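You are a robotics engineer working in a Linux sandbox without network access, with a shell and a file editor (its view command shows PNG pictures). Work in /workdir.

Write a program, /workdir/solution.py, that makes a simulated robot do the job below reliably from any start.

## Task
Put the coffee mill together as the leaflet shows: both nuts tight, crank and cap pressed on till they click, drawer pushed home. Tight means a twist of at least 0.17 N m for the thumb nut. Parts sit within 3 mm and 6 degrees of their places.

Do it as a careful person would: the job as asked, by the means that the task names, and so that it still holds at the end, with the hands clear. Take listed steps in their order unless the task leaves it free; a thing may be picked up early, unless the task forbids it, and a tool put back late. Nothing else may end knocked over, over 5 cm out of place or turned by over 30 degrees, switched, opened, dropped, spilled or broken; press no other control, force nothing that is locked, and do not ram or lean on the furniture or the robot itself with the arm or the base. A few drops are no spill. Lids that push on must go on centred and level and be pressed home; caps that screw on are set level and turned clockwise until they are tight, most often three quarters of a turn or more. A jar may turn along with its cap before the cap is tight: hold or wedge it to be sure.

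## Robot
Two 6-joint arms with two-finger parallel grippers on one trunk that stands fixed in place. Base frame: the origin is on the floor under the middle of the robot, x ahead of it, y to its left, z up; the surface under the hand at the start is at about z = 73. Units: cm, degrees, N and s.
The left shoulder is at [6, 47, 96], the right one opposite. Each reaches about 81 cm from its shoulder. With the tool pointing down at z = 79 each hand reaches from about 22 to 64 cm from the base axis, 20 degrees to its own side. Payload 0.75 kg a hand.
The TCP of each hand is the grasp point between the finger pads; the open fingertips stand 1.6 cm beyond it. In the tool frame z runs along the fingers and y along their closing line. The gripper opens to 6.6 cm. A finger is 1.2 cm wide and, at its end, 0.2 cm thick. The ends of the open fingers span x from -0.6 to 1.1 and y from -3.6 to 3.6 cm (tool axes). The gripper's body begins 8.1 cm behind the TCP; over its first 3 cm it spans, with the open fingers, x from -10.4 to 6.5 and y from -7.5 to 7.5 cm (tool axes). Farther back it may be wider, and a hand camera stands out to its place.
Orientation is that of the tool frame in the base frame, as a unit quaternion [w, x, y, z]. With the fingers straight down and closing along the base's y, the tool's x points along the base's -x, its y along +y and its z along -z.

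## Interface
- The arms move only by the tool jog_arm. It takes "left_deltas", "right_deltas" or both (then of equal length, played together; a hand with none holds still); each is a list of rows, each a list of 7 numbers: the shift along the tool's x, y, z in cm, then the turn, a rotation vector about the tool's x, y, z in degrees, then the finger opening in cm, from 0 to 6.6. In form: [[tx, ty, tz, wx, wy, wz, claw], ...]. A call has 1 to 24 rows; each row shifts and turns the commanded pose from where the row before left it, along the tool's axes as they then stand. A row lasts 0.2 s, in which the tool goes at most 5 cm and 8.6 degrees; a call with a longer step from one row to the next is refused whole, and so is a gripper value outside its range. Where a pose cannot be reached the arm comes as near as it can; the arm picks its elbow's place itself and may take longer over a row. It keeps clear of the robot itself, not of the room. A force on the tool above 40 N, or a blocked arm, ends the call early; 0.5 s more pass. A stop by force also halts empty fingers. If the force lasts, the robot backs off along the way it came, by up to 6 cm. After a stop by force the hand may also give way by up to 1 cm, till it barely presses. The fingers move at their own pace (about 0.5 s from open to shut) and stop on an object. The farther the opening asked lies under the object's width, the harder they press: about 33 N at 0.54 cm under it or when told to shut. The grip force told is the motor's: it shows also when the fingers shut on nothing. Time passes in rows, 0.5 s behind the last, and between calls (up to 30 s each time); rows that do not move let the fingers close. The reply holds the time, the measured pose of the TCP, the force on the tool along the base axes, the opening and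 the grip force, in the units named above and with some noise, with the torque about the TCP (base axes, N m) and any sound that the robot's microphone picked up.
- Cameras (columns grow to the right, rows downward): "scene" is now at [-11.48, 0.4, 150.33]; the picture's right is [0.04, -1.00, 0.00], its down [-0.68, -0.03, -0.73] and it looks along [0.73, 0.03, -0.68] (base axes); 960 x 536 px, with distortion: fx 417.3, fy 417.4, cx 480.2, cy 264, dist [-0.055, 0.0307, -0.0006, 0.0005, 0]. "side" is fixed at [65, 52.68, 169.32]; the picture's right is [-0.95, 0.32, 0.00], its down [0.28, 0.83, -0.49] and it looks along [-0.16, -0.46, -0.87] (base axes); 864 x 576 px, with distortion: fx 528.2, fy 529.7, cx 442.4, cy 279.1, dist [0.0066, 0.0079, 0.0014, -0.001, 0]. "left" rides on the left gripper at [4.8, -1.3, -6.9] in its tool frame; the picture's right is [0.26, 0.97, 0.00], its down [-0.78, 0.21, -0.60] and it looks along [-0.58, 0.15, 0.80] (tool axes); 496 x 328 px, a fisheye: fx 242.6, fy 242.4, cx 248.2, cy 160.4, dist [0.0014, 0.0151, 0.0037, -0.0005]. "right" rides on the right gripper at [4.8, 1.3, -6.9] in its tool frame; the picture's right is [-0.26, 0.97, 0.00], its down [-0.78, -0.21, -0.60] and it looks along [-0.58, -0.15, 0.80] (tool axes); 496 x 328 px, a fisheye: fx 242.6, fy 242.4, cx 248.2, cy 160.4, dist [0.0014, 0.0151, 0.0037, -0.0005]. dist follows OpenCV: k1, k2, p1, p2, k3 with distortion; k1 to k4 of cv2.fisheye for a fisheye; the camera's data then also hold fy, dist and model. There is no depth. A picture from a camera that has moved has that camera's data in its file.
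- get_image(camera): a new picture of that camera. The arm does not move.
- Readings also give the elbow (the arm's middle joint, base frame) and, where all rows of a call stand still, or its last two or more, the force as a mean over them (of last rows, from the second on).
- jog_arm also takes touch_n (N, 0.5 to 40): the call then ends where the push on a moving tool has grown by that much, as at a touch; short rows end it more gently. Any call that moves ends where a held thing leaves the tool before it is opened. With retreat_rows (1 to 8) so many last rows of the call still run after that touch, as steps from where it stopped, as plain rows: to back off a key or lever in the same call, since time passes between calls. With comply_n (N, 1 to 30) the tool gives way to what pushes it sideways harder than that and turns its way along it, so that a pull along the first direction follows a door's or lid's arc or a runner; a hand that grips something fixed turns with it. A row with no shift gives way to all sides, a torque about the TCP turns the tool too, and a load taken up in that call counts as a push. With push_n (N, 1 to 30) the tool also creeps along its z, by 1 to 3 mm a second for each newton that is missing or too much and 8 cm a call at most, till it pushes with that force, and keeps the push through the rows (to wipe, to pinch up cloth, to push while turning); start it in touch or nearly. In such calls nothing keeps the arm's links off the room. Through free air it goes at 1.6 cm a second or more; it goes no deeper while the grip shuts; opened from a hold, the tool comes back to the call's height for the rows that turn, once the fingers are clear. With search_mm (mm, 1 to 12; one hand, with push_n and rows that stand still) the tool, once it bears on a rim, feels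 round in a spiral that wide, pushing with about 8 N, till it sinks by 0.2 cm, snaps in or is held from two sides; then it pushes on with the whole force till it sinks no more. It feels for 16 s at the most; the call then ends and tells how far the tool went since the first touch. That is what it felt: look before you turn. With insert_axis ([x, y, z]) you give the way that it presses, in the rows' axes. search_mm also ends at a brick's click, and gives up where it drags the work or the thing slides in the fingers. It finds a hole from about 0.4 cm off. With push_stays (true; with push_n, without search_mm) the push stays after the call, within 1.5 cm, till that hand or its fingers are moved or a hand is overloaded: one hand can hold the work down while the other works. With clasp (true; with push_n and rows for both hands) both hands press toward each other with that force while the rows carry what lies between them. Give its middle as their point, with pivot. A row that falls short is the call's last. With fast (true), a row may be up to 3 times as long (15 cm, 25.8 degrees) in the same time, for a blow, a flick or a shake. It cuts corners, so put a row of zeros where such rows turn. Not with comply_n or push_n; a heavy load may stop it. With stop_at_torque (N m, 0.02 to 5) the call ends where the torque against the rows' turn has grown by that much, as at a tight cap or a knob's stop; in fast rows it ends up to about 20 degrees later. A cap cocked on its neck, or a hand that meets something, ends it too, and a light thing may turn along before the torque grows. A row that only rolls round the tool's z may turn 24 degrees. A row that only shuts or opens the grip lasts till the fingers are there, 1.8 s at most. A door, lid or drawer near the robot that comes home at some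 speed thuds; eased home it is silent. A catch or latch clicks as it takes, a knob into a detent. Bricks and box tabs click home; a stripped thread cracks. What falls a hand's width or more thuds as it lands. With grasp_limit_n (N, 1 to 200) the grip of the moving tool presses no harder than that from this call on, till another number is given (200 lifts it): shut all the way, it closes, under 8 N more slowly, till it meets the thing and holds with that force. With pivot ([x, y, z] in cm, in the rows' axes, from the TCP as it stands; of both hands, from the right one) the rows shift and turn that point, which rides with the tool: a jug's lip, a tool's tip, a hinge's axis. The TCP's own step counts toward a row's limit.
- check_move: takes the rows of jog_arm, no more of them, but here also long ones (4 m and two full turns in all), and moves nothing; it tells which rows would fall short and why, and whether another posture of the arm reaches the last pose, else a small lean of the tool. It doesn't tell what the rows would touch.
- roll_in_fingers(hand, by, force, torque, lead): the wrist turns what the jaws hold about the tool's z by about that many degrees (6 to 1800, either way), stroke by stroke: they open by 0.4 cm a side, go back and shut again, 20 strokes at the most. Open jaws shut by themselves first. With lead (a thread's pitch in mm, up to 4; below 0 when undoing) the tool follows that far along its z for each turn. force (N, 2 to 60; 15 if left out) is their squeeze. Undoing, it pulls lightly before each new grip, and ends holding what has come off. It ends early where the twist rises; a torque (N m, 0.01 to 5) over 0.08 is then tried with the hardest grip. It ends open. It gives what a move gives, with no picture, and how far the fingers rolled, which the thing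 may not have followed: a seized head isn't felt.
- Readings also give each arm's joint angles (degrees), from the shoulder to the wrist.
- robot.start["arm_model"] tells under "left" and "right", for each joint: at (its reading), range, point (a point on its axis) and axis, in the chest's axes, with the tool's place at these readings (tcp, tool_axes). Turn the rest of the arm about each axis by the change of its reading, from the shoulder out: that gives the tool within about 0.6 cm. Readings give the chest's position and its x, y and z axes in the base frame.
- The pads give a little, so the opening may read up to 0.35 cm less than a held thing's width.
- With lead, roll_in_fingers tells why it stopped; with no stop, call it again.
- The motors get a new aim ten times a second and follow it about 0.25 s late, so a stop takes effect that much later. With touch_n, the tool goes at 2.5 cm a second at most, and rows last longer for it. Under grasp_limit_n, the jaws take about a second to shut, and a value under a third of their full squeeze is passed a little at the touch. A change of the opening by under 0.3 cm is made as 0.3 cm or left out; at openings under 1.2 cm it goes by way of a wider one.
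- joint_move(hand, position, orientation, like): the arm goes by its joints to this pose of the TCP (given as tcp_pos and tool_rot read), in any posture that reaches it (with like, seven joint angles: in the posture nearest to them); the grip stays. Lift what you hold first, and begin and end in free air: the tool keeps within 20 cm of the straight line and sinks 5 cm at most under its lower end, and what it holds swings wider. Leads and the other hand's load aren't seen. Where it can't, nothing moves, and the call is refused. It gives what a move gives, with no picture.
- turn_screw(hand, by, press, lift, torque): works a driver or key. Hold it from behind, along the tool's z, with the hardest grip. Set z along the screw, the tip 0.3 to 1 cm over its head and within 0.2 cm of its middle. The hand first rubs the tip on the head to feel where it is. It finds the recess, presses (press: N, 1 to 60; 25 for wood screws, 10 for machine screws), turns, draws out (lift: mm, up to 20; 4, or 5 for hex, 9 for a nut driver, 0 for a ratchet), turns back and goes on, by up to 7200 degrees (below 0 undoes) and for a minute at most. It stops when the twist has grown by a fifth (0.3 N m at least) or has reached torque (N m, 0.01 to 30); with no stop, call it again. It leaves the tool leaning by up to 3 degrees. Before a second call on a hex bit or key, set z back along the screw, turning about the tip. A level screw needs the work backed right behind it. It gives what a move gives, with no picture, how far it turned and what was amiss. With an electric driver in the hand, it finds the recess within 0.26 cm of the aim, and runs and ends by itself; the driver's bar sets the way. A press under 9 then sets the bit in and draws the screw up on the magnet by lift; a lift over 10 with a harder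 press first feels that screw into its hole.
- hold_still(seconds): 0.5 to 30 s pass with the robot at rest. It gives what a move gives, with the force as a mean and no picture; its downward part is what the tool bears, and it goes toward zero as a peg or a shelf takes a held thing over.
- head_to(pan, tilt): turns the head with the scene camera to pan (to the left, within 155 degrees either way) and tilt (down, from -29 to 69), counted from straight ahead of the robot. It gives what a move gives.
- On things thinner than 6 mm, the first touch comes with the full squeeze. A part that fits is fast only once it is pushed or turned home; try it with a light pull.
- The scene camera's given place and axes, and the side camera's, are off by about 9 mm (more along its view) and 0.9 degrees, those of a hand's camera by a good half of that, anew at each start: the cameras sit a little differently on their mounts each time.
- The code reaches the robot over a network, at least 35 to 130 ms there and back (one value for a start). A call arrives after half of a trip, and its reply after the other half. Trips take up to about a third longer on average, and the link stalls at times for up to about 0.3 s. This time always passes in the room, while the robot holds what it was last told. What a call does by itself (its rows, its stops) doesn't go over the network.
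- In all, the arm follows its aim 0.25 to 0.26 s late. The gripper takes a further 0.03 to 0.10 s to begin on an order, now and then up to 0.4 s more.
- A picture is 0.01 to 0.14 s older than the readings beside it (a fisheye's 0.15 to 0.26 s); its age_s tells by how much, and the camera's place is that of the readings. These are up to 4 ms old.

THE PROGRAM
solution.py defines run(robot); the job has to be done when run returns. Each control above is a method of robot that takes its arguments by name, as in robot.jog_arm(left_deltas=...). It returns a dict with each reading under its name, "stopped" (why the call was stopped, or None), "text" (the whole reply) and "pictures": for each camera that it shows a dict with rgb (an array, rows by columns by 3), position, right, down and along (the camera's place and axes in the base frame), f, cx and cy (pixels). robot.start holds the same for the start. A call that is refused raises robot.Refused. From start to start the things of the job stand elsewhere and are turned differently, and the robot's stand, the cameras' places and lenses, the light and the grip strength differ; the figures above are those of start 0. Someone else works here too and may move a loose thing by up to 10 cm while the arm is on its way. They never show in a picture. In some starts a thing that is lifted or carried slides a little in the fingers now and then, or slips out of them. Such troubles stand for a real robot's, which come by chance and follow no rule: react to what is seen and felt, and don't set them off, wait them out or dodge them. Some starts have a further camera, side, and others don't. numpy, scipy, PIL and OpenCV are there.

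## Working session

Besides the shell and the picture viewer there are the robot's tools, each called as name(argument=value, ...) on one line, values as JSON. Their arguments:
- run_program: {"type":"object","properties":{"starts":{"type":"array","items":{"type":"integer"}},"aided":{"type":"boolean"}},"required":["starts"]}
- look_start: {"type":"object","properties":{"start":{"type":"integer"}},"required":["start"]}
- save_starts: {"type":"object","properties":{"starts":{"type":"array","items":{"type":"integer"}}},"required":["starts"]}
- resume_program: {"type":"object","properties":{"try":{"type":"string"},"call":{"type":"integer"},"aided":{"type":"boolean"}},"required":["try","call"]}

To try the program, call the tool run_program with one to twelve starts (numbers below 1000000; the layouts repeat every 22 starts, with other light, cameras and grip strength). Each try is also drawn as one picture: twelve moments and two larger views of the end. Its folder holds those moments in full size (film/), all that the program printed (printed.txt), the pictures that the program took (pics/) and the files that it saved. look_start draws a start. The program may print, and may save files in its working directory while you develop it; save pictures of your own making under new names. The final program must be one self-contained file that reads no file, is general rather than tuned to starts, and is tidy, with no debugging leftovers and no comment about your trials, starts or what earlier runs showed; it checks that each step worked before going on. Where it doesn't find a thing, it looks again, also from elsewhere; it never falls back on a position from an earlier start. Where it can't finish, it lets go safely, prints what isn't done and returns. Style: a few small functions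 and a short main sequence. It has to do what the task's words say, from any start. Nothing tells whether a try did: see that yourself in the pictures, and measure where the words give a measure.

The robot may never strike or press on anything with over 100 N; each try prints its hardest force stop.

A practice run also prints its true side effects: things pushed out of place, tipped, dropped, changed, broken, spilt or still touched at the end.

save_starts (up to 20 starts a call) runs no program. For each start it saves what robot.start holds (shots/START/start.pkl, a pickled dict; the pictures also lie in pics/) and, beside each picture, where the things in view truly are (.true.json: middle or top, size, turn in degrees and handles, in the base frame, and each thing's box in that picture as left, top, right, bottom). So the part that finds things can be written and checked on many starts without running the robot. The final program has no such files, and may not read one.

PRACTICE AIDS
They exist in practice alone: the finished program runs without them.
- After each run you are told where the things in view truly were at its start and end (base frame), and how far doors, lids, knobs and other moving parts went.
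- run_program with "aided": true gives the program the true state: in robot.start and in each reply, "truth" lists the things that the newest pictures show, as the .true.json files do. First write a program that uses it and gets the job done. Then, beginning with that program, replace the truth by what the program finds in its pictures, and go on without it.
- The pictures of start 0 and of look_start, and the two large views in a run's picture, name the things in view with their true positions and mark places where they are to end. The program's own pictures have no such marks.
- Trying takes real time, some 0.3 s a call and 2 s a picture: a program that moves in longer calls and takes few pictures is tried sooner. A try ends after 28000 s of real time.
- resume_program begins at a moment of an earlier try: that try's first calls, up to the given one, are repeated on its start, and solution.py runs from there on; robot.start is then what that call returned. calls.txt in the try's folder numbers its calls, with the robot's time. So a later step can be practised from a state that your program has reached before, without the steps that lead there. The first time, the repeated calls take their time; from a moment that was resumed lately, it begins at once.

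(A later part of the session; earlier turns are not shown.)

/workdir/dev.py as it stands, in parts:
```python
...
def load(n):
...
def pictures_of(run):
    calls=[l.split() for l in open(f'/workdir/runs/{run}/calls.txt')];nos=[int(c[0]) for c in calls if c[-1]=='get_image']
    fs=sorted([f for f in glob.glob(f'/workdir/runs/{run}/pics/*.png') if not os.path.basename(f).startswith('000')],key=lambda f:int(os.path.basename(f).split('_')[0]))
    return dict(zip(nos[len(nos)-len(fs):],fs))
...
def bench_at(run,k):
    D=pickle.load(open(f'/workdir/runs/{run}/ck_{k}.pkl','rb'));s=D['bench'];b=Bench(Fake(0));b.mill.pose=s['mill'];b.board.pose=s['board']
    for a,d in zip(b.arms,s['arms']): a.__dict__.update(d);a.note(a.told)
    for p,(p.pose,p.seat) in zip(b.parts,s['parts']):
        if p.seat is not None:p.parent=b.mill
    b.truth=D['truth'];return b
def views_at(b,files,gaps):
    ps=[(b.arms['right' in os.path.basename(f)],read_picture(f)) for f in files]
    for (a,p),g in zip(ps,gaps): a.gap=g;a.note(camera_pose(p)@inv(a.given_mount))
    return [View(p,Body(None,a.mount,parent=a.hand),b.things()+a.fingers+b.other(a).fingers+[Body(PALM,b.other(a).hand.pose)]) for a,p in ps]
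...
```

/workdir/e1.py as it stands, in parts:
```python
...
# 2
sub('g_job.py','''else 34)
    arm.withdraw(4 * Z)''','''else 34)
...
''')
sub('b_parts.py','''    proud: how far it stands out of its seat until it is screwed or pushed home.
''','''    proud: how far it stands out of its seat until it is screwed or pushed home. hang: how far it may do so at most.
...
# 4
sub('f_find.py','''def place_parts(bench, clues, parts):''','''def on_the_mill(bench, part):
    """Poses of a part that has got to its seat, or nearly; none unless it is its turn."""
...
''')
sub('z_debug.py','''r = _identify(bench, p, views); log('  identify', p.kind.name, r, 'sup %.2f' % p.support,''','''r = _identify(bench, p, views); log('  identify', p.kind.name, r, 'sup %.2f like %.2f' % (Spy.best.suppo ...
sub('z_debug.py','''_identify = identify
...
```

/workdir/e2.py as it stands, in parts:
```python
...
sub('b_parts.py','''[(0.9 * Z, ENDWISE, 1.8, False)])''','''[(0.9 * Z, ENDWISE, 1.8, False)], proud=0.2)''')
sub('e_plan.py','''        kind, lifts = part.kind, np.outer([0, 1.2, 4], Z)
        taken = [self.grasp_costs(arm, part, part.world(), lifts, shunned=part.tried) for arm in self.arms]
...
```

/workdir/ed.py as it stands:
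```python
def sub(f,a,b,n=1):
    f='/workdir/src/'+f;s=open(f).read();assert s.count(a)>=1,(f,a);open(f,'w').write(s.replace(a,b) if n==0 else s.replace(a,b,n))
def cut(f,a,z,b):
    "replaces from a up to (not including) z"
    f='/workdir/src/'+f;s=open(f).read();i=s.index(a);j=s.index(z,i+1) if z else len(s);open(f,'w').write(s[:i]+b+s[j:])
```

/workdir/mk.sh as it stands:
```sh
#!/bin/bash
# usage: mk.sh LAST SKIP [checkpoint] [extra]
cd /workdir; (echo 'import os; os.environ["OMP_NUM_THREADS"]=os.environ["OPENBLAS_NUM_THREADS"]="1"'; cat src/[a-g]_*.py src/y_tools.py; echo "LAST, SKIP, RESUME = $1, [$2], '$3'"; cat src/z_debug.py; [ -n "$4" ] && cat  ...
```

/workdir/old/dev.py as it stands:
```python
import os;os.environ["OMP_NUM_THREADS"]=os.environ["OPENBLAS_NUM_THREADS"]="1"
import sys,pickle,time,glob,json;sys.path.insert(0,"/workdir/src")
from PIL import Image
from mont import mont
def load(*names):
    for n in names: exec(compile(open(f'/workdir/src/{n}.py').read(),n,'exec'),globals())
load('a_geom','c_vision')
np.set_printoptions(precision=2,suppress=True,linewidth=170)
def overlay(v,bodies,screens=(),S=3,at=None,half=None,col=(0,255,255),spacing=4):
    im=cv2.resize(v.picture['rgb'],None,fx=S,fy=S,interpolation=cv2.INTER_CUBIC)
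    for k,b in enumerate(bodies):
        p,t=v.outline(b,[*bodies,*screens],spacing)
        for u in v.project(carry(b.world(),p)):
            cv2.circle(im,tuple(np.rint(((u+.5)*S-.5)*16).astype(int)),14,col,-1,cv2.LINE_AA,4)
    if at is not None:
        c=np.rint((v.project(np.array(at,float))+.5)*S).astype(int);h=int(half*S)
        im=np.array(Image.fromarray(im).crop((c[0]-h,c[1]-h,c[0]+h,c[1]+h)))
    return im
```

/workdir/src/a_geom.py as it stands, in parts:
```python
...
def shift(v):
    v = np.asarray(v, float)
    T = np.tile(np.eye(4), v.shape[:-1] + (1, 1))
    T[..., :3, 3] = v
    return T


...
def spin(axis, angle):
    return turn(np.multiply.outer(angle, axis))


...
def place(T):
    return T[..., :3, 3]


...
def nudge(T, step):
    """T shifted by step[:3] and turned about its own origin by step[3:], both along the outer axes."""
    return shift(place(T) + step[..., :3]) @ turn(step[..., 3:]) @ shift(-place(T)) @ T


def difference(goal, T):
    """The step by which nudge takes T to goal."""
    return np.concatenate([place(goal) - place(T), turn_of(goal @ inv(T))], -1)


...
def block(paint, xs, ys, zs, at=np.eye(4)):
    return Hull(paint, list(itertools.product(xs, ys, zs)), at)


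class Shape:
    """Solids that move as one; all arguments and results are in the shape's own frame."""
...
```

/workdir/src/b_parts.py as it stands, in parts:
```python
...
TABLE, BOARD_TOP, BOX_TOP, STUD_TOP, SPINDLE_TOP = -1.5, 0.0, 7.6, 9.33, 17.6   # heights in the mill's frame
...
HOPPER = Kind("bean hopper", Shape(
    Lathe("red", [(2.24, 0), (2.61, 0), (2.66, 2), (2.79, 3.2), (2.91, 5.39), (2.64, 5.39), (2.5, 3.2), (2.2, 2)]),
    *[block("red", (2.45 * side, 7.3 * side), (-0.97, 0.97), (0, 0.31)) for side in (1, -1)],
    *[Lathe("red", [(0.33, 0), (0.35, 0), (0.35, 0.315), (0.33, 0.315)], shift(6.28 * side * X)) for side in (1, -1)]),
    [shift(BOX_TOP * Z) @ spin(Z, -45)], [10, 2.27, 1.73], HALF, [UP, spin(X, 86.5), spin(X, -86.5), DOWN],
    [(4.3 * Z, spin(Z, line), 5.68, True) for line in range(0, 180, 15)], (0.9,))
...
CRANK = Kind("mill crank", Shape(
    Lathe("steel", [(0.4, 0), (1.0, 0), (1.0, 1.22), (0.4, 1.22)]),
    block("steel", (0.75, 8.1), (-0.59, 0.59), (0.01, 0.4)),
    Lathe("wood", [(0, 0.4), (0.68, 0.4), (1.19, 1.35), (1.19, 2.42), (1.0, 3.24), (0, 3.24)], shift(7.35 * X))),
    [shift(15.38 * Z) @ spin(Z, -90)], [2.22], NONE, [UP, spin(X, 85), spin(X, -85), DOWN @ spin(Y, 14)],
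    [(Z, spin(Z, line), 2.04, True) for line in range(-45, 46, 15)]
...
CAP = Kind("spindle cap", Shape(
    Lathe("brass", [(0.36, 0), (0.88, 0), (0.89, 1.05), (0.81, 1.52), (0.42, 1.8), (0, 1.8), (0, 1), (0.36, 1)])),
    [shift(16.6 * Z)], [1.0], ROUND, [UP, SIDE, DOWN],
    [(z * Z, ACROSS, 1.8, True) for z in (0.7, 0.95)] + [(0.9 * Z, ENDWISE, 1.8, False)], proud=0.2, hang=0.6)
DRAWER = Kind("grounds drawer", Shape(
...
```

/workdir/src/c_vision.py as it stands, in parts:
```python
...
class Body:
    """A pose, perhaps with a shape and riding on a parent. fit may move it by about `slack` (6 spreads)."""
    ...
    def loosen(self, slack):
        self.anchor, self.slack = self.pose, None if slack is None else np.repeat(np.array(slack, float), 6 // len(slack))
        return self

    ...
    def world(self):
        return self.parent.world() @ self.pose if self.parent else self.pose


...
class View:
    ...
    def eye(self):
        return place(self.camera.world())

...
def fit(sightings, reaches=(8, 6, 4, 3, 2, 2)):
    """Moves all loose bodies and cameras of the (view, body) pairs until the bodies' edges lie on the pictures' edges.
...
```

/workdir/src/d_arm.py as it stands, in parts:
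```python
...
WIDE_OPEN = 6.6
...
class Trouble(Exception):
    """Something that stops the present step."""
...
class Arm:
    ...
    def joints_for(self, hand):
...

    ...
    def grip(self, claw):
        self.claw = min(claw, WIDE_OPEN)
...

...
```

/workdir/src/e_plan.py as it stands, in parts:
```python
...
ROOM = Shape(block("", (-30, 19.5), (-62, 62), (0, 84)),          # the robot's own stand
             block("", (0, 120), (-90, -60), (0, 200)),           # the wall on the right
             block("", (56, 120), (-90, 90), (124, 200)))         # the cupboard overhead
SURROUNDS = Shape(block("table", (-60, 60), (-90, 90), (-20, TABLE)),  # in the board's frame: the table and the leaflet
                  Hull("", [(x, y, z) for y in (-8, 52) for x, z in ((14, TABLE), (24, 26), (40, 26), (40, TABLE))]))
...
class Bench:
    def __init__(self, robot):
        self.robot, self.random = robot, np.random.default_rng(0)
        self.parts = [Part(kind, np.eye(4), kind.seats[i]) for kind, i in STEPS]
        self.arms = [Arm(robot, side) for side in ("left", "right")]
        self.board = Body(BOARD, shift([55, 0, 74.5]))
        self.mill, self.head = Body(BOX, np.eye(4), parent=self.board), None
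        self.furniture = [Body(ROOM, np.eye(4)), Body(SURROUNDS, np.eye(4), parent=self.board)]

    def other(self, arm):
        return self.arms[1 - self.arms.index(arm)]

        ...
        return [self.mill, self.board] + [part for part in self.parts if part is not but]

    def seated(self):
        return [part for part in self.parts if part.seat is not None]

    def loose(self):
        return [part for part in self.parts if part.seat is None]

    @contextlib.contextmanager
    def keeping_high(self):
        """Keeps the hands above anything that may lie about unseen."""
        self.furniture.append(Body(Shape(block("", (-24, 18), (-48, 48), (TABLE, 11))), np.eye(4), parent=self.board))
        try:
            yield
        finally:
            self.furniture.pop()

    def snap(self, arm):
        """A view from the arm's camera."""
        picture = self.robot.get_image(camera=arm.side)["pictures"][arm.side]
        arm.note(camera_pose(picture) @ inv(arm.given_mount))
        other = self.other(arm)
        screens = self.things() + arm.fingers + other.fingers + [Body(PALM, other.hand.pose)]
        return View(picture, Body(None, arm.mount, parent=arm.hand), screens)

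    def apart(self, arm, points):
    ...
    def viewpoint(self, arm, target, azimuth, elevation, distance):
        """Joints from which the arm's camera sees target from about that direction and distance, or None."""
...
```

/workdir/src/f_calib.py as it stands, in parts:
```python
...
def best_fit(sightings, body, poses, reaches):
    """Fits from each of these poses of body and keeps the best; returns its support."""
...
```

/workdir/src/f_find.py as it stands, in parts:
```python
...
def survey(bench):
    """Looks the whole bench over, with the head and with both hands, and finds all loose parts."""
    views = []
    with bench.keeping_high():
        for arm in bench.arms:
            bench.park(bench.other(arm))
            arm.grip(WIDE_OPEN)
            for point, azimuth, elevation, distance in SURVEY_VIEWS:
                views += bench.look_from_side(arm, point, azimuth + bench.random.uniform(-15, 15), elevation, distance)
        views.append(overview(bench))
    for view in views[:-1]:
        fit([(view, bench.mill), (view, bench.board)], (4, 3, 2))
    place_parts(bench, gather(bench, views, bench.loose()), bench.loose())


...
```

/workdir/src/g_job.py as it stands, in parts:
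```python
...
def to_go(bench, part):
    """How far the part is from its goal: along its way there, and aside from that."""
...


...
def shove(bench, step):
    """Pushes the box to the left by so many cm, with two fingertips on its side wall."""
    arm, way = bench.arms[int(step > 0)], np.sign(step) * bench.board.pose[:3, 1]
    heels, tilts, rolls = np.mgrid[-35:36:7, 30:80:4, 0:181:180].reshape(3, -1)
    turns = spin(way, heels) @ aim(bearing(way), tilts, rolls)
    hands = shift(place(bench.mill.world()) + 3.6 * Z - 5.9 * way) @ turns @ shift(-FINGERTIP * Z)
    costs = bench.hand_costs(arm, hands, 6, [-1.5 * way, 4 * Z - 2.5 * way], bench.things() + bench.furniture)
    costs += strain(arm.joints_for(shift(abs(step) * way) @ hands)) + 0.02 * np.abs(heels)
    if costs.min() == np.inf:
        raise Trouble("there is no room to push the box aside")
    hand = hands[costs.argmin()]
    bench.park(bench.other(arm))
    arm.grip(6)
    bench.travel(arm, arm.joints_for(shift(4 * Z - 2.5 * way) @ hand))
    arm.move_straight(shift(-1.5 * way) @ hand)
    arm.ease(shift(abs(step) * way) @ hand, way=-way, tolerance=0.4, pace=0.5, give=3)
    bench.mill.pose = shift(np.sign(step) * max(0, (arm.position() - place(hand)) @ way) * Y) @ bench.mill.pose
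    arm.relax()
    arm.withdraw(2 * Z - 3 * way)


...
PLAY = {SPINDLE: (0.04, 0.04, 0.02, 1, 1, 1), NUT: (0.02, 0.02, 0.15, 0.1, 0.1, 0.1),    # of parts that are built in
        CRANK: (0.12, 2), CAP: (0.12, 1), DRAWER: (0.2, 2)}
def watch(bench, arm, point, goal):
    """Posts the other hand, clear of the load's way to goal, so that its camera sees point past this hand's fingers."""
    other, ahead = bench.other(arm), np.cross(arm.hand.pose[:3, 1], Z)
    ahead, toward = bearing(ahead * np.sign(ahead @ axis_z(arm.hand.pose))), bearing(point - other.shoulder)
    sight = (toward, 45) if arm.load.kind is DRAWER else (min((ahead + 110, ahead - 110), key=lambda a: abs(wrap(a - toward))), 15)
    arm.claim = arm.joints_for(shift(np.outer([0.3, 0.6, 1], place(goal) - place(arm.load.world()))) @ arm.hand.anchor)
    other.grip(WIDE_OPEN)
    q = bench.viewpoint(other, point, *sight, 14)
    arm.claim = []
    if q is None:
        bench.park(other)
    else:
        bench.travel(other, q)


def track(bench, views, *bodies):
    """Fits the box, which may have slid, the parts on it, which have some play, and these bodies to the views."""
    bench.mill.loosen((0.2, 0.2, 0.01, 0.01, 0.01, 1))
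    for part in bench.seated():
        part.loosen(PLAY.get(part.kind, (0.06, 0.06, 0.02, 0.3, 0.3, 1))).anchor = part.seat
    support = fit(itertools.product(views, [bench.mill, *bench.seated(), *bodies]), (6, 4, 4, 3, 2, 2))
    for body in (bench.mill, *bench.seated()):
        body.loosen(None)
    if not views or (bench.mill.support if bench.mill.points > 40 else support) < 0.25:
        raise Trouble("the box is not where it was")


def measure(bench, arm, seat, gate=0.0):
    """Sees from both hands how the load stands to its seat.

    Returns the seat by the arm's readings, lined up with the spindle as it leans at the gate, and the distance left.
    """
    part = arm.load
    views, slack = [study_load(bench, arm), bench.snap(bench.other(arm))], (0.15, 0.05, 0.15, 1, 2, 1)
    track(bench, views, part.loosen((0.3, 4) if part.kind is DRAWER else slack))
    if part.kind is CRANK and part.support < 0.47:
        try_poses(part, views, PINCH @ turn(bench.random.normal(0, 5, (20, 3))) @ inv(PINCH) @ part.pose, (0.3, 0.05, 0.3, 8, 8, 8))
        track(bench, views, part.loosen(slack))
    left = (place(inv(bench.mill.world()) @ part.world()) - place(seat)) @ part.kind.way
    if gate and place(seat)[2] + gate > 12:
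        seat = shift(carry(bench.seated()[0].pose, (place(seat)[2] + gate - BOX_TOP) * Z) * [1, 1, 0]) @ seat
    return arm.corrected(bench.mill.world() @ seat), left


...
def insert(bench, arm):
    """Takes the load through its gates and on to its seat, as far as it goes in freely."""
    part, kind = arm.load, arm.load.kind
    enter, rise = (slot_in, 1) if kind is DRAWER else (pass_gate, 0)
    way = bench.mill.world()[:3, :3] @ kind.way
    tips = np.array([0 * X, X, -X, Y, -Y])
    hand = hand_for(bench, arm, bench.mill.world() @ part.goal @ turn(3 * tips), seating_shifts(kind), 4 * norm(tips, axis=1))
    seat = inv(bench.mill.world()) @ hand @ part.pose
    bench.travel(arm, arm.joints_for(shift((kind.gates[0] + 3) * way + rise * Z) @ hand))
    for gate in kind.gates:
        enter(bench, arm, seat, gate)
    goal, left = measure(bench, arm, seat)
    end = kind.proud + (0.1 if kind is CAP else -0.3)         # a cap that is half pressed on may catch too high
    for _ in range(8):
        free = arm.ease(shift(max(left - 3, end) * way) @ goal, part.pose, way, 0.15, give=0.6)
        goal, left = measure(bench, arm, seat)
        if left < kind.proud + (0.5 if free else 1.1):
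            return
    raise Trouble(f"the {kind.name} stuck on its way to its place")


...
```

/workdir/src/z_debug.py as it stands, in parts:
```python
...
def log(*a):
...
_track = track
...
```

```bash
cd /workdir && cat > /tmp/e.py <<'EOF'
from ed import *
cut('e_plan.py','    @contextlib.contextmanager\n    def keeping_high','    def snap(','''    @contextlib.contextmanager
    def keeping_off(self, *bodies):
        """Keeps the hands off these bodies too, for the time being."""
        usual, self.furniture = self.furniture, self.furniture + list(bodies)
        try:
            yield
        finally:
            self.furniture = usual

''')
sub('e_plan.py','''        self.furniture = [Body(ROOM, np.eye(4)), Body(SURROUNDS, np.eye(4), parent=self.board)]
''','''        self.furniture = [Body(ROOM, np.eye(4)), Body(SURROUNDS, np.eye(4), parent=self.board)]
        self.unseen = Body(CLUTTER, np.eye(4), parent=self.board)
''')
sub('e_plan.py','''GRADE = ''','''CLUTTER = Shape(block("", (-24, 18), (-48, 48), (TABLE, 11)))     # there too: the space in which things may lie unseen
GRADE = ''')
sub('f_calib.py','bench.keeping_high()','bench.keeping_off(bench.unseen)')
sub('f_find.py','bench.keeping_high()','bench.keeping_off(bench.unseen)')
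sub('g_job.py','''    arm.claim = arm.joints_for(shift(np.outer([0.3, 0.6, 1], place(goal) - place(arm.load.world()))) @ arm.hand.anchor)
    other.grip(WIDE_OPEN)
    q = bench.viewpoint(other, point, *sight, 14)
''','''    steps = shift(np.outer([0.3, 0.6, 1], place(goal) - place(arm.load.world())))
    arm.claim = arm.joints_for(steps @ arm.hand.anchor)
    other.grip(WIDE_OPEN)
    with bench.keeping_off(*[Body(arm.load.shape, pose) for pose in steps @ arm.load.world()]):
        q = bench.viewpoint(other, point, *sight, 14)
''')
sub('g_job.py','if part.kind is CRANK and part.support < 0.47:','if part.kind in (HOPPER, CRANK):')
cut('g_job.py','def track(','def measure(','''def track(bench, views, *bodies):
    """Fits the box, which may have slid, the parts on it, which have some play, and these bodies to the views."""
    mill = [bench.mill.loosen((0.2, 0.2, 0.01, 0.01, 0.01, 1)), *bench.seated()]
    for part in bench.seated():
        part.loosen(PLAY.get(part.kind, (0.06, 0.06, 0.02, 0.3, 0.3, 1))).anchor = part.seat
    sightings = list(itertools.product(views, [*mill, *bodies]))
    support = fit(sightings, (6, 4, 4, 3, 2, 2))
    if any(body.points > 40 and body.support < 0.35 for body in mill):
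        slid = nudge(bench.mill.anchor, bench.random.normal(0, 1, (12, 6)) * [0.4, 0.4, 0, 0, 0, 3])
        support = best_fit(sightings, bench.mill.loosen((1, 1, 0.01, 0.01, 0.01, 5)), [bench.mill.pose, *slid], (8, 6, 4, 3))
    for body in mill:
        body.loosen(None)
    if not views or (bench.mill.support if bench.mill.points > 40 else support) < 0.25:
        raise Trouble("the box is not where it was")


''')
sub('g_job.py','pace=0.5, give=3)','pace=0.5, give=7)')
EOF
python3 /tmp/e.py; grep -n "keeping_high" -r src t_mock.py; grep -v "jog\|followed" runs/041_start80/log.txt | grep "nut z\|CHECKP" | cut -c1-170 | sed -n 1,40p
```

```text
  83  391   65 CHECKPOINT 0 call 83
 139  444   69 CHECKPOINT 1 call 139
 220  508   75 CHECKPOINT 2 call 220
 318  594   82 CHECKPOINT 3 call 318
 399  672   90   nut z 0.70 sup 0.70 true [-4.5  4.3  9.4] tilt 0 yaw 58.0 err [0.04 0.13 0.09] box 0.55 mill [-0.08  0.18 -0.31]
 417  704   90   nut z 0.69 sup 0.69 true [-4.5  4.3  9.4] tilt 0 yaw 58.0 err [0.04 0.12 0.08] box 0.55 mill [-0.1   0.18 -0.47]
 428  735   90   nut z 0.63 sup 0.68 true [-4.5  4.4  9.3] tilt 0 yaw -144.0 err [0.04 0.02 0.13] box 0.54 mill [-0.03  0.23 -0.41]
 439  766   91   nut z 0.58 sup 0.69 true [-4.4  4.3  9.3] tilt 0 yaw 13.0 err [-0.06  0.12  0.08] box 0.53 mill [-0.05  0.27 -0.97]
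 450  799   91   nut z 0.53 sup 0.69 true [-4.4  4.4  9.2] tilt 0 yaw 169.0 err [-0.06  0.02  0.12] box 0.53 mill [-0.06  0.3  -1.29]
 461  828   91   nut z 0.47 sup 0.71 true [-4.5  4.3  9.2] tilt 0 yaw -32.0 err [0.02 0.1  0.06] box 0.55 mill [-0.06  0.31 -1.51]
 472  855   92   nut z 0.42 sup 0.72 true [-4.4  4.5  9.1] tilt 0 yaw 125.0 err [-0.08 -0.    0.11] box 0.54 mill [-0.06  0.35 -1.71]
 483  886   92   nut z 0.36 sup 0.70 true [-4.4  4.5  9.1] tilt 0 yaw -76.0 err [-0.08 -0.    0.05] box 0.54 mill [-0.05  0.37 -2.12]
 494  917   92   nut z 0.30 sup 0.69 true [-4.5  4.4  9. ] tilt 0 yaw 83.0 err [0.1  0.08 0.1 ] box 0.54 mill [-0.02  0.42 -2.42]
 505  952   92   nut z 0.25 sup 0.68 true [-4.4  4.4  8.9] tilt 0 yaw -119.0 err [-0.    0.08  0.14] box 0.54 mill [-0.02  0.43 -2.5 ]
 516  989   93   nut z 0.18 sup 0.73 true [-4.4  4.4  8.9] tilt 0 yaw 39.0 err [-0.    0.07  0.08] box 0.53 mill [-0.01  0.46 -2.83]
 527 1031   93   nut z 0.14 sup 0.70 true [-4.4  4.4  8.8] tilt 0 yaw -165.0 err [-0.    0.08  0.13] box 0.55 mill [ 0.09  0.5  -2.42]
 538 1065   93   nut z 0.10 sup 0.67 true [-4.4  4.5  8.8] tilt 0 yaw 24.0 err [ 0.   -0.02  0.1 ] box 0.54 mill [ 0.05  0.53 -3.17]
 552 1098   94 CHECKPOINT 4 call 552
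 656 1179  102   nut z 0.76 sup 0.78 true [ 4.4 -4.4  9.4] tilt 0 yaw 118.0 err [ 0.01 -0.02  0.16] box 0.61 mill [ 0.08  0.43 -3.43]
 671 1197  102   nut z 0.71 sup 0.77 true [ 4.4 -4.4  9.4] tilt 0 yaw 117.0 err [-0.   -0.03  0.11] box 0.52 mill [ 0.08  0.48 -3.19]
 683 1218  103   nut z 0.69 sup 0.78 true [ 4.3 -4.5  9.4] tilt 0 yaw -4.0 err [0.08 0.05 0.09] box 0.53 mill [ 0.12  0.42 -3.16]
 694 1237  103   nut z 0.67 sup 0.78 true [ 4.3 -4.4  9.3] tilt 0 yaw -122.0 err [ 0.08 -0.05  0.16] box 0.51 mill [ 0.12  0.38 -2.93]
 705 1258  103   nut z 0.63 sup 0.77 true [ 4.4 -4.4  9.3] tilt 0 yaw 120.0 err [-0.01 -0.06  0.13] box 0.54 mill [ 0.16  0.37 -2.84]
 716 1280  104   nut z 0.62 sup 0.77 true [ 4.4 -4.4  9.3] tilt 0 yaw 2.0 err [-0.01 -0.06  0.11] box 0.53 mill [ 0.17  0.36 -2.68]
 727 1302  104   nut z 0.55 sup 0.76 true [ 4.4 -4.4  9.2] tilt 0 yaw -117.0 err [-0.02 -0.06  0.14] box 0.55 mill [ 0.13  0.36 -2.25]
 738 1322  104   nut z 0.53 sup 0.76 true [ 4.4 -4.4  9.2] tilt 0 yaw 123.0 err [-0.01 -0.05  0.12] box 0.53 mill [ 0.12  0.32 -2.44]
 749 1342  104   nut z 0.50 sup 0.78 true [ 4.4 -4.4  9.2] tilt 0 yaw 3.0 err [-0.02 -0.06  0.09] box 0.54 mill [ 0.12  0.28 -2.52]
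 760 1362  105   nut z 0.48 sup 0.74 true [ 4.4 -4.4  9.1] tilt 0 yaw -114.0 err [-0.02 -0.06  0.18] box 0.55 mill [ 0.2   0.28 -2.46]
 771 1380  105   nut z 0.43 sup 0.79 true [ 4.4 -4.5  9.1] tilt 0 yaw 129.0 err [0.06 0.02 0.13] box 0.53 mill [ 0.11  0.24 -1.92]
 782 1399  105   nut z 0.40 sup 0.76 true [ 4.4 -4.4  9.1] tilt 0 yaw 12.0 err [-0.02 -0.05  0.09] box 0.55 mill [ 0.09  0.2  -2.16]
 793 1419  105   nut z 0.37 sup 0.76 true [ 4.4 -4.4  9. ] tilt 0 yaw -108.0 err [-0.01 -0.05  0.17] box 0.51 mill [ 0.11  0.17 -2.48]
 804 1438  106   nut z 0.32 sup 0.77 true [ 4.4 -4.4  9. ] tilt 0 yaw 135.0 err [-0.01 -0.06  0.12] box 0.55 mill [ 0.09  0.17 -2.37]
 815 1467  106   nut z 0.29 sup 0.74 true [ 4.3 -4.4  9. ] tilt 0 yaw 15.0 err [ 0.09 -0.05  0.09] box 0.54 mill [ 0.05  0.18 -2.4 ]
 826 1493  106   nut z 0.26 sup 0.76 true [ 4.4 -4.4  8.9] tilt 0 yaw -105.0 err [-0.02 -0.06  0.15] box 0.55 mill [ 0.06  0.12 -2.86]
 837 1520  106   nut z 0.24 sup 0.75 true [ 4.4 -4.4  8.9] tilt 0 yaw 135.0 err [-0.01 -0.05  0.13] box 0.53 mill [ 0.08  0.05 -2.95]
 849 1547  107   nut z 0.20 sup 0.75 true [ 4.3 -4.4  8.9] tilt 0 yaw 15.0 err [ 0.09 -0.05  0.09] box 0.54 mill [ 0.11  0.   -2.76]
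 860 1575  107   nut z 0.17 sup 0.75 true [ 4.4 -4.4  8.8] tilt 0 yaw -106.0 err [-0.02 -0.06  0.16] box 0.52 mill [ 0.06 -0.01 -2.25]
 871 1599  107   nut z 0.13 sup 0.74 true [ 4.4 -4.4  8.8] tilt 0 yaw 134.0 err [-0.02 -0.06  0.13] box 0.54 mill [ 0.04 -0.03 -2.36]
 882 1620  108   nut z 0.11 sup 0.75 true [ 4.4 -4.4  8.8] tilt 0 yaw 72.0 err [-0.02 -0.06  0.1 ] box 0.55 mill [-0.05 -0.03 -2.15]
 893 1642  108   nut z 0.20 sup 0.20 true [ 4.4 -4.4  8.8] tilt 0 yaw 69.0 err [ 0.05 -0.    0.19] box 0.48 mill [-0.07 -0.16 -3.39]
```

```bash
cd /workdir && cat > t_a.py <<'EOF'
from dev import *
run='041_start80'
P=pictures_of(run)
for call,mill in ((893,(-0.05,-0.03,-2.15)),(984,None)):
    b=bench_at(run,4)
    nut=b.parts[4];nut.parent=b.mill;nut.pose=nut.seat=shift(0.11*Z)@nut.goal
    if mill: b.mill.pose=shift([mill[0],mill[1],0])@spin(Z,mill[2])
    else: b.mill.pose=last
    f=P[call];print(f)
    v=views_at(b,[f],[3.4])
    t=time.time();track(b,v);last=b.mill.pose
    print(time.time()-t,difference(b.mill.pose,np.eye(4))[[0,1,5]],[(p.kind.name,p.points,round(p.support,2)) for p in b.seated()],b.mill.support,to_go(b,nut))
EOF
python3 t_a.py; grep -v "jog\|followed\|stroke" runs/041_start80/log.txt | sed -n '/^ 893/,/CHECKPOINT 5/p' | cut -c1-190
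```

```text
/workdir/runs/041_start80/pics/953_right.png
1.9573783874511719 [-0.13 -0.17 -4.45] [('burr spindle', 39, np.float64(0.54)), ('burr ring', 0, 0.0), ('bean hopper', 257, np.float64(0.52)), ('thumb nut', 0, 0.0), ('thumb nut', 97, np.float64(0.77))] 0.5235184099274071 (np.float64(0.14630409411737944), np.float64(0.018554927318332283))
/workdir/runs/041_start80/pics/1045_right.png
1.9465968608856201 [-0.4  -0.43 -5.97] [('burr spindle', 40, np.float64(0.56)), ('burr ring', 0, 0.0), ('bean hopper', 229, np.float64(0.36)), ('thumb nut', 0, 0.0), ('thumb nut', 98, np.float64(0.76))] 0.5620142237756722 (np.float64(0.2292457981647935), np.float64(0.01367537122508975))
 893 1642  108   nut z 0.20 sup 0.20 true [ 4.4 -4.4  8.8] tilt 0 yaw 69.0 err [ 0.05 -0.    0.19] box 0.48 mill [-0.07 -0.16 -3.39]
 893 1642  108 TROUBLE in screw_down the thumb nut is not on its stud
 893 1642  108 TROUBLE in assemble the thumb nut is not on its stud
 893 1642  108 > recover 
 903 1650  108 > assemble 
 905 1652  108   overview mill [-0.09 -0.18 -4.81] sup 0.66 board [55.8   1.36 74.66] true [-0.2 -0.1 -5. ]
 915 1659  109   sits thumb nut True [0.11 0.01] sup 0.75 133 true [ 4.5 -4.4  8.8] tilt 0 yaw 69.0 err [-0.06 -0.02  0.1 ]
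 915 1659  109 > screw_down 
 917 1661  109 > share_work 
 926 1666  110   eased False 5 [-0.12 -0.02 -2.  ] left [-0.05  0.09 -0.96  0.37  0.28  0.24]
 933 1677  110   nut z 0.12 sup 0.76 true [ 4.5 -4.4  8.8] tilt 0 yaw 69.0 err [-0.08 -0.01  0.12] box 0.53 mill [-0.13 -0.27 -4.48]
 937 1680  110   eased True 4 [-0.04 -0.08 -1.22] left [ 0.11  0.02  0.18  0.14 -0.05 -0.21]
 941 1686  110   eased True 2 [-0.19  0.32  0.06] left [ 0.04 -0.04 -0.02 -0.03  0.25 -0.05]
 950 1704  111   nut z 0.09 sup 0.76 true [ 4.4 -4.5  8.8] tilt 0 yaw 69.0 err [-0.01  0.06  0.09] box 0.49 mill [-0.16 -0.26 -4.13]
 951 1705  111   eased True 1 [-0.23  0.27  0.06] left [-0.02 -0.    0.06  0.06  0.12 -0.04]
 962 1731  111   nut z 0.11 sup 0.77 true [ 4.4 -4.4  8.8] tilt 0 yaw 67.0 err [ 0.01 -0.03  0.1 ] box 0.47 mill [-0.19 -0.23 -3.92]
 973 1756  111   nut z 0.11 sup 0.77 true [ 4.4 -4.5  8.8] tilt 0 yaw 66.0 err [-0.01  0.06  0.1 ] box 0.51 mill [-0.19 -0.24 -3.57]
 984 1779  112   nut z 0.13 sup 0.21 true [ 4.4 -4.4  8.8] tilt 0 yaw 63.0 err [ 0.08 -0.07  0.12] box 0.35 mill [-0.22 -0.43 -2.81]
 984 1779  112 TROUBLE in screw_down the thumb nut is not on its stud
 984 1779  112 TROUBLE in assemble the thumb nut is not on its stud
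 984 1779  112 > recover 
 993 1786  112 > assemble 
 995 1788  112   overview mill [-0.44 -0.43 -6.28] sup 0.68 board [55.79  1.37 74.66] true [-0.4 -0.4 -6. ]
1005 1796  113   sits thumb nut True [0.13 0.05] sup 0.79 135 true [ 4.4 -4.4  8.8] tilt 0 yaw 63.0 err [ 0.06 -0.07  0.12]
1005 1796  113 > screw_down 
1007 1797  113 > share_work 
1015 1804  115   eased False 4 [-0.    0.14 -1.84] left [-0.16 -0.05 -0.97  0.42  0.38 -0.27]
1022 1817  115   nut z 0.09 sup 0.68 true [ 4.4 -4.4  8.8] tilt 0 yaw 63.0 err [ 0.05 -0.07  0.08] box 0.58 mill [-0.35 -0.55 -6.58]
1027 1821  115   eased True 5 [-0.   -0.05 -1.9 ] left [-0.07 -0.02  0.08  0.11  0.01  0.01]
1038 1840  115   nut z 0.12 sup 0.42 true [ 4.4 -4.5  8.8] tilt 0 yaw 67.0 err [0.09 0.01 0.11] box 0.31 mill [-0.38 -0.39 -5.03]
1056 1853  115   eased True 18 [-0.17  0.85  0.29] left [-0.16  0.13  0.26 -0.    0.12  0.6 ]
1070 1880  116 CHECKPOINT 5 call 1070
```

```bash
cd /workdir && for r in runs/041_start*; do echo $r; grep -v "followed\|study" $r/log.txt | sed -n '/CHECKPOINT 8/,/CHECKPOINT 9/p' | grep "measure\|sits\|pressed\|snap\|click\| top" | tail -6 | sed 's/off \[[^]]*\]//; s/lean.*true/true/; s/pos \[.*gap/gap/' | cut -c1-150; done
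```

```text
runs/041_start66
1325 1989  169   measure spindle cap  sup 0.64 box 0.63 true [-0.1 -0.  17.8] tilt 1 yaw -33.0 err [ 0.02 -0.03  0.03]
1327 1992  169   measure spindle cap  sup 0.67 box 0.61 true [-0.1 -0.  17.7] tilt 1 yaw -33.0 err [ 0.02 -0.05  0.1 ]
1332 1998  170   sits spindle cap True [0.2  0.22] sup 0.65 86 true [ 0.  -0.3 17.7] tilt 1 yaw -34.0 err [-0.02  0.3  -0.  ]
1339 2004  171   top [-0.   -0.12  0.19  0.46  0.26 -0.  ] sup 0.74 true [ 0.  -0.3 17.7] tilt 1 yaw -34.0 err [-0.02  0.18 -0.01]
1349 2008  171    jog l 1 claw 0.0  gap 0.0 26.0 !!['heard: snap']
1350 2009  171   pressed 1 3 left tilt 40 az -38 [2.8, -1.5, 6.9]
runs/041_start70
1285 1961  150   measure spindle cap  sup 0.63 box 0.73 true [-0.1 -0.3 17.9] tilt 2 yaw -138.0 err [0.02 0.13 0.03]
1289 1966  151   measure spindle cap  sup 0.61 box 0.77 true [-0.2 -0.1 17.7] tilt 2 yaw -138.0 err [0.1  0.06 0.11]
1294 1970  151   sits spindle cap True [0.14 0.17] sup 0.70 105 true [-0.1 -0.2 17.7] tilt 1 yaw -138.0 err [ 0.08  0.21 -0.06]
1300 1974  152   top [-0.04 -0.09  0.2   0.34 -0.02 -0.  ] sup 0.63 true [-0.1 -0.2 17.7] tilt 1 yaw -138.0 err [0.04 0.11 0.  ]
1318 1981  152    jog r 1 claw 0.0  gap 0.0 26.5 !!['heard: snap']
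1319 1981  152   pressed 1 4 right tilt 38 az 36 [8.4, 9.4, 11.8]
runs/041_start74
1230 1857  154   measure spindle cap  sup 0.67 box 0.69 true [ 0.1 -0.2 17.9] tilt 1 yaw 27.0 err [0.04 0.11 0.08]
1233 1861  155   measure spindle cap  sup 0.68 box 0.70 true [ 0.  -0.1 17.6] tilt 0 yaw 28.0 err [0.01 0.02 0.1 ]
1235 1864  155    jog r 2 claw 3.2  gap 3.17 0.1 !!['heard: snap']
1238 1866  156   sits spindle cap True [0.19 0.18] sup 0.73 99 true [ 0.  -0.2 17.7] tilt 2 yaw 28.0 err [-0.    0.2  -0.01]
1244 1870  156   top [-0.06 -0.1   0.18  0.32  0.07 -0.01] sup 0.64 true [ 0.  -0.2 17.7] tilt 2 yaw 28.0 err [-0.06  0.1  -0.02]
1268 1884  156   pressed 1 14 right tilt 44 az 33 [-5.2, -4.7, 20.3]
runs/041_start75
1306 2116  154   measure spindle cap  sup 0.58 box 0.55 true [-0.1 -0.1 17.7] tilt 3 yaw 141.0 err [ 0.07 -0.02 -0.04]
1308 2119  155   measure spindle cap  sup 0.60 box 0.56 true [-0.1 -0.1 17.7] tilt 3 yaw 141.0 err [ 0.06 -0.03 -0.05]
1313 2123  156   sits spindle cap True [0.15 0.27] sup 0.66 104 true [-0.  -0.1 17.7] tilt 1 yaw 142.0 err [ 0.    0.1  -0.05]
1320 2128  156   top [ 0.04 -0.05  0.11  0.1  -0.09 -0.  ] sup 0.58 true [-0.  -0.1 17.7] tilt 1 yaw 142.0 err [ 0.04  0.05 -0.09]
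1331 2133  156    jog r 1 claw 0.0  gap 0.0 24.2 !!['heard: snap']
1332 2134  156   pressed 1 2 right tilt 34 az 36 [7.3, 6.4, 10.1]
runs/041_start76
1248 1973  165   measure spindle cap  sup 0.67 box 0.63 true [ 0.  -0.3 17.9] tilt 0 yaw -98.0 err [-0.02  0.12  0.08]
1252 1978  165   measure spindle cap  sup 0.65 box 0.71 true [-0.1 -0.3 17.8] tilt 1 yaw -97.0 err [0.07 0.15 0.02]
1257 1983  166   sits spindle cap True [0.16 0.2 ] sup 0.73 105 true [ 0.  -0.3 17.7] tilt 2 yaw -97.0 err [ 0.    0.3  -0.04]
1263 1987  166   top [-0.04 -0.11  0.15  0.61  0.16 -0.  ] sup 0.65 true [ 0.  -0.3 17.7] tilt 2 yaw -97.0 err [-0.04  0.18 -0.05]
1275 1993  166    jog r 1 claw 0.0  gap 0.0 24.1 !!['heard: snap']
1276 1993  166   pressed 1 3 right tilt 43 az 40 [6.4, 7.4, 10.6]
runs/041_start78
1346 2085  171   measure spindle cap  sup 0.62 box 0.74 true [ 0.  -0.2 17.8] tilt 1 yaw -93.0 err [0.11 0.12 0.04]
1348 2088  171   measure spindle cap  sup 0.63 box 0.77 true [ 0.  -0.2 17.8] tilt 1 yaw -93.0 err [0.11 0.12 0.01]
1353 2094  172   sits spindle cap True [0.2  0.15] sup 0.66 93 true [ 0.  -0.2 17.7] tilt 1 yaw -93.0 err [-0.   0.2  0. ]
1359 2099  173   top [-0.   -0.12  0.19  0.41  0.11 -0.  ] sup 0.67 true [ 0.  -0.2 17.7] tilt 1 yaw -93.0 err [-0.01  0.08 -0.01]
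1373 2107  173    jog r 1 claw 0.0  gap 0.0 22.2 !!['heard: snap']
1374 2108  173   pressed 1 6 right tilt 44 az 40 [-4.5, -5.3, 8.3]
runs/041_start79
runs/041_start80
1465 2210  156   measure spindle cap  sup 0.71 box 0.78 true [ 0.1 -0.1 17.7] tilt 2 yaw 8.0 err [-0.04  0.04  0.  ]
1467 2212  157   measure spindle cap  sup 0.69 box 0.78 true [ 0.1 -0.1 17.7] tilt 2 yaw 8.0 err [-0.04  0.04  0.  ]
1472 2216  157   sits spindle cap True [0.13 0.21] sup 0.63 105 true [ 0.1 -0.2 17.7] tilt 1 yaw 8.0 err [-0.13  0.18 -0.07]
1478 2220  158   top [ 0.01 -0.08  0.13  0.31  0.49 -0.  ] sup 0.60 true [ 0.1 -0.2 17.7] tilt 1 yaw 8.0 err [-0.11  0.09 -0.07]
1491 2225  158    jog r 1 claw 0.0  gap 0.0 25.7 !!['heard: snap']
1492 2225  158   pressed 1 3 right tilt 44 az 40 [4.9, 6.0, 11.4]
runs/041_start82
1273 2048  156   measure spindle cap  sup 0.63 box 0.66 true [-0.1 -0.3 17.9] tilt 1 yaw 170.0 err [0.05 0.12 0.06]
1276 2053  157   measure spindle cap  sup 0.66 box 0.66 true [-0.2 -0.2 17.7] tilt 1 yaw 170.0 err [0.13 0.09 0.08]
1281 2059  157   sits spindle cap True [0.13 0.06] sup 0.61 98 true [-0.1 -0.2 17.7] tilt 2 yaw 170.0 err [ 0.07  0.21 -0.07]
1287 2064  158   top [ 0.01 -0.03  0.15  0.28  0.41 -0.  ] sup 0.61 true [-0.1 -0.2 17.7] tilt 2 yaw 170.0 err [ 0.09  0.18 -0.05]
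1299 2069  158    jog r 1 claw 0.0  gap 0.0 22.6 !!['heard: snap']
1300 2070  158   pressed 1 3 right tilt 44 az 35 [7.3, 7.8, 9.4]
runs/041_start83
1383 2151  166   measure spindle cap  sup 0.68 box 0.39 true [-0.1 -0.3 17.8] tilt 1 yaw -147.0 err [0.12 0.14 0.04]
1386 2157  166   measure spindle cap  sup 0.68 box 0.40 true [-0.  -0.3 17.8] tilt 1 yaw -148.0 err [0.04 0.16 0.04]
1391 2162  167   sits spindle cap True [0.14 0.18] sup 0.68 95 true [-0.1 -0.4 17.7] tilt 2 yaw -148.0 err [ 0.11  0.4  -0.06]
1398 2167  167   top [-0.01 -0.15  0.18  0.65  0.2  -0.  ] sup 0.65 true [-0.1 -0.4 17.7] tilt 2 yaw -148.0 err [ 0.1   0.24 -0.02]
1412 2175  167    jog l 1 claw 0.0  gap 0.0 23.6 !!['heard: snap']
1413 2176  167   pressed 1 5 left tilt 46 az -37 [6.4, -5.7, 8.2]
runs/041_start84
1435 2190  167   measure spindle cap  sup 0.66 box 0.71 true [-0.2 -0.2 17.7] tilt 1 yaw 39.0 err [0.11 0.13 0.05]
1437 2192  167   measure spindle cap  sup 0.66 box 0.70 true [-0.1 -0.2 17.7] tilt 1 yaw 39.0 err [0.02 0.13 0.06]
1442 2196  168   sits spindle cap True [0.21 0.16] sup 0.69 103 true [ 0.  -0.3 17.7] tilt 2 yaw 39.0 err [-0.02  0.3   0.01]
1448 2200  168   top [ 0.01 -0.07  0.14  0.49  0.37  0.  ] sup 0.66 true [ 0.  -0.3 17.7] tilt 2 yaw 39.0 err [-0.    0.22 -0.06]
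1461 2208  168    jog r 1 claw 0.0  gap 0.0 25.8 !!['heard: snap']
1462 2209  168   pressed 1 5 right tilt 44 az 37 [-6.4, -6.2, 8.2]
runs/041_start85
1394 2144  170   measure spindle cap  sup 0.69 box 0.57 true [ 0.  -0.3 17.9] tilt 1 yaw 30.0 err [-0.01  0.1   0.  ]
1397 2148  171   measure spindle cap  sup 0.70 box 0.58 true [ 0.  -0.3 17.7] tilt 1 yaw 31.0 err [-0.03  0.14  0.05]
1402 2153  171   sits spindle cap True [0.13 0.17] sup 0.68 98 true [ 0.  -0.3 17.7] tilt 2 yaw 31.0 err [-0.02  0.3  -0.07]
1409 2158  172   top [ 0.   -0.11  0.17  0.9   0.08 -0.  ] sup 0.70 true [ 0.  -0.3 17.7] tilt 2 yaw 31.0 err [-0.01  0.17 -0.03]
1427 2169  172    jog l 1 claw 0.0  gap 0.0 26.1 !!['heard: snap']
1428 2170  172   pressed 1 9 left tilt 44 az -37 [-0.8, -3.3, 13.6]
```

```bash
cd /workdir && cat > /tmp/e.py <<'EOF'
from ed import *
sub('g_job.py','(0.1 if kind is CAP else -0.3)         #','(0.25 if kind is CAP else -0.3)        #')
sub('b_parts.py','proud=0.2, hang=0.6)','proud=0.2, hang=0.7)')
sub('z_debug.py','''def track(bench, views, *bodies):
    _track(bench, views, *bodies); bench.views = views
''','''def track(bench, views, *bodies):
    t = time.process_time(); was = bench.mill.pose; bench.views = views
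    _track(bench, views, *bodies)
    if time.process_time() - t > 1.2: log('  retrack', difference(bench.mill.pose, was)[[0, 1, 5]], '%.1f s' % (time.process_time() - t), 'box %.2f' % bench.mill.support, [(p.kind.name[-6:], p.points, float('%.2f' % p.support)) for p in bench.seated() if p.points > 40])
''')
EOF
python3 /tmp/e.py; (time python3 t_mock.py 3 13) 2>&1 | tail -30
```

```text
3 burr spindle pick l calls 36 1s
3 burr ring pick r calls 89 2s
3 bean hopper pick r calls 147 1s
3 thumb nut pick r turn l 5 tilt 42 elbow [56. 53.] pitch [34. 38.] calls 247 4s
3 thumb nut pick r turn r 5 tilt 60 elbow [57. 90.] pitch [63. 22.] calls 350 3s
3 hopper lid pick r calls 407 1s
3 setting collar pick r calls 460 1s
3 mill crank pick l pick l pick r calls 580 5s
3 spindle cap pick r calls 634 1s
3 grounds drawer pick r calls 732 2s
 box [0. 0. 0.]
13 burr spindle pick l calls 35 1s
13 burr ring pick l calls 89 2s
13 bean hopper pick r calls 146 1s
13 thumb nut pick r turn l 5 tilt 36 elbow [61. 62.] pitch [39. 37.] calls 242 4s
13 thumb nut pick r turn r 4 tilt 48 elbow [51. 76.] pitch [56. 21.] calls 341 4s
13 hopper lid pick r calls 397 2s
13 setting collar pick r calls 445 2s
13 mill crank pick l pick r pick l calls 564 5s
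13 spindle cap shove 6 pick r calls 644 2s
13 grounds drawer pick r calls 744 2s
 shove -5.927754945291076 box [0. 0. 0.]

real	0m45.939s
user	0m44.509s
sys	0m0.894s
```

```bash
cd /workdir && ./mk.sh 10 ""
```

```text
2110 solution.py
```

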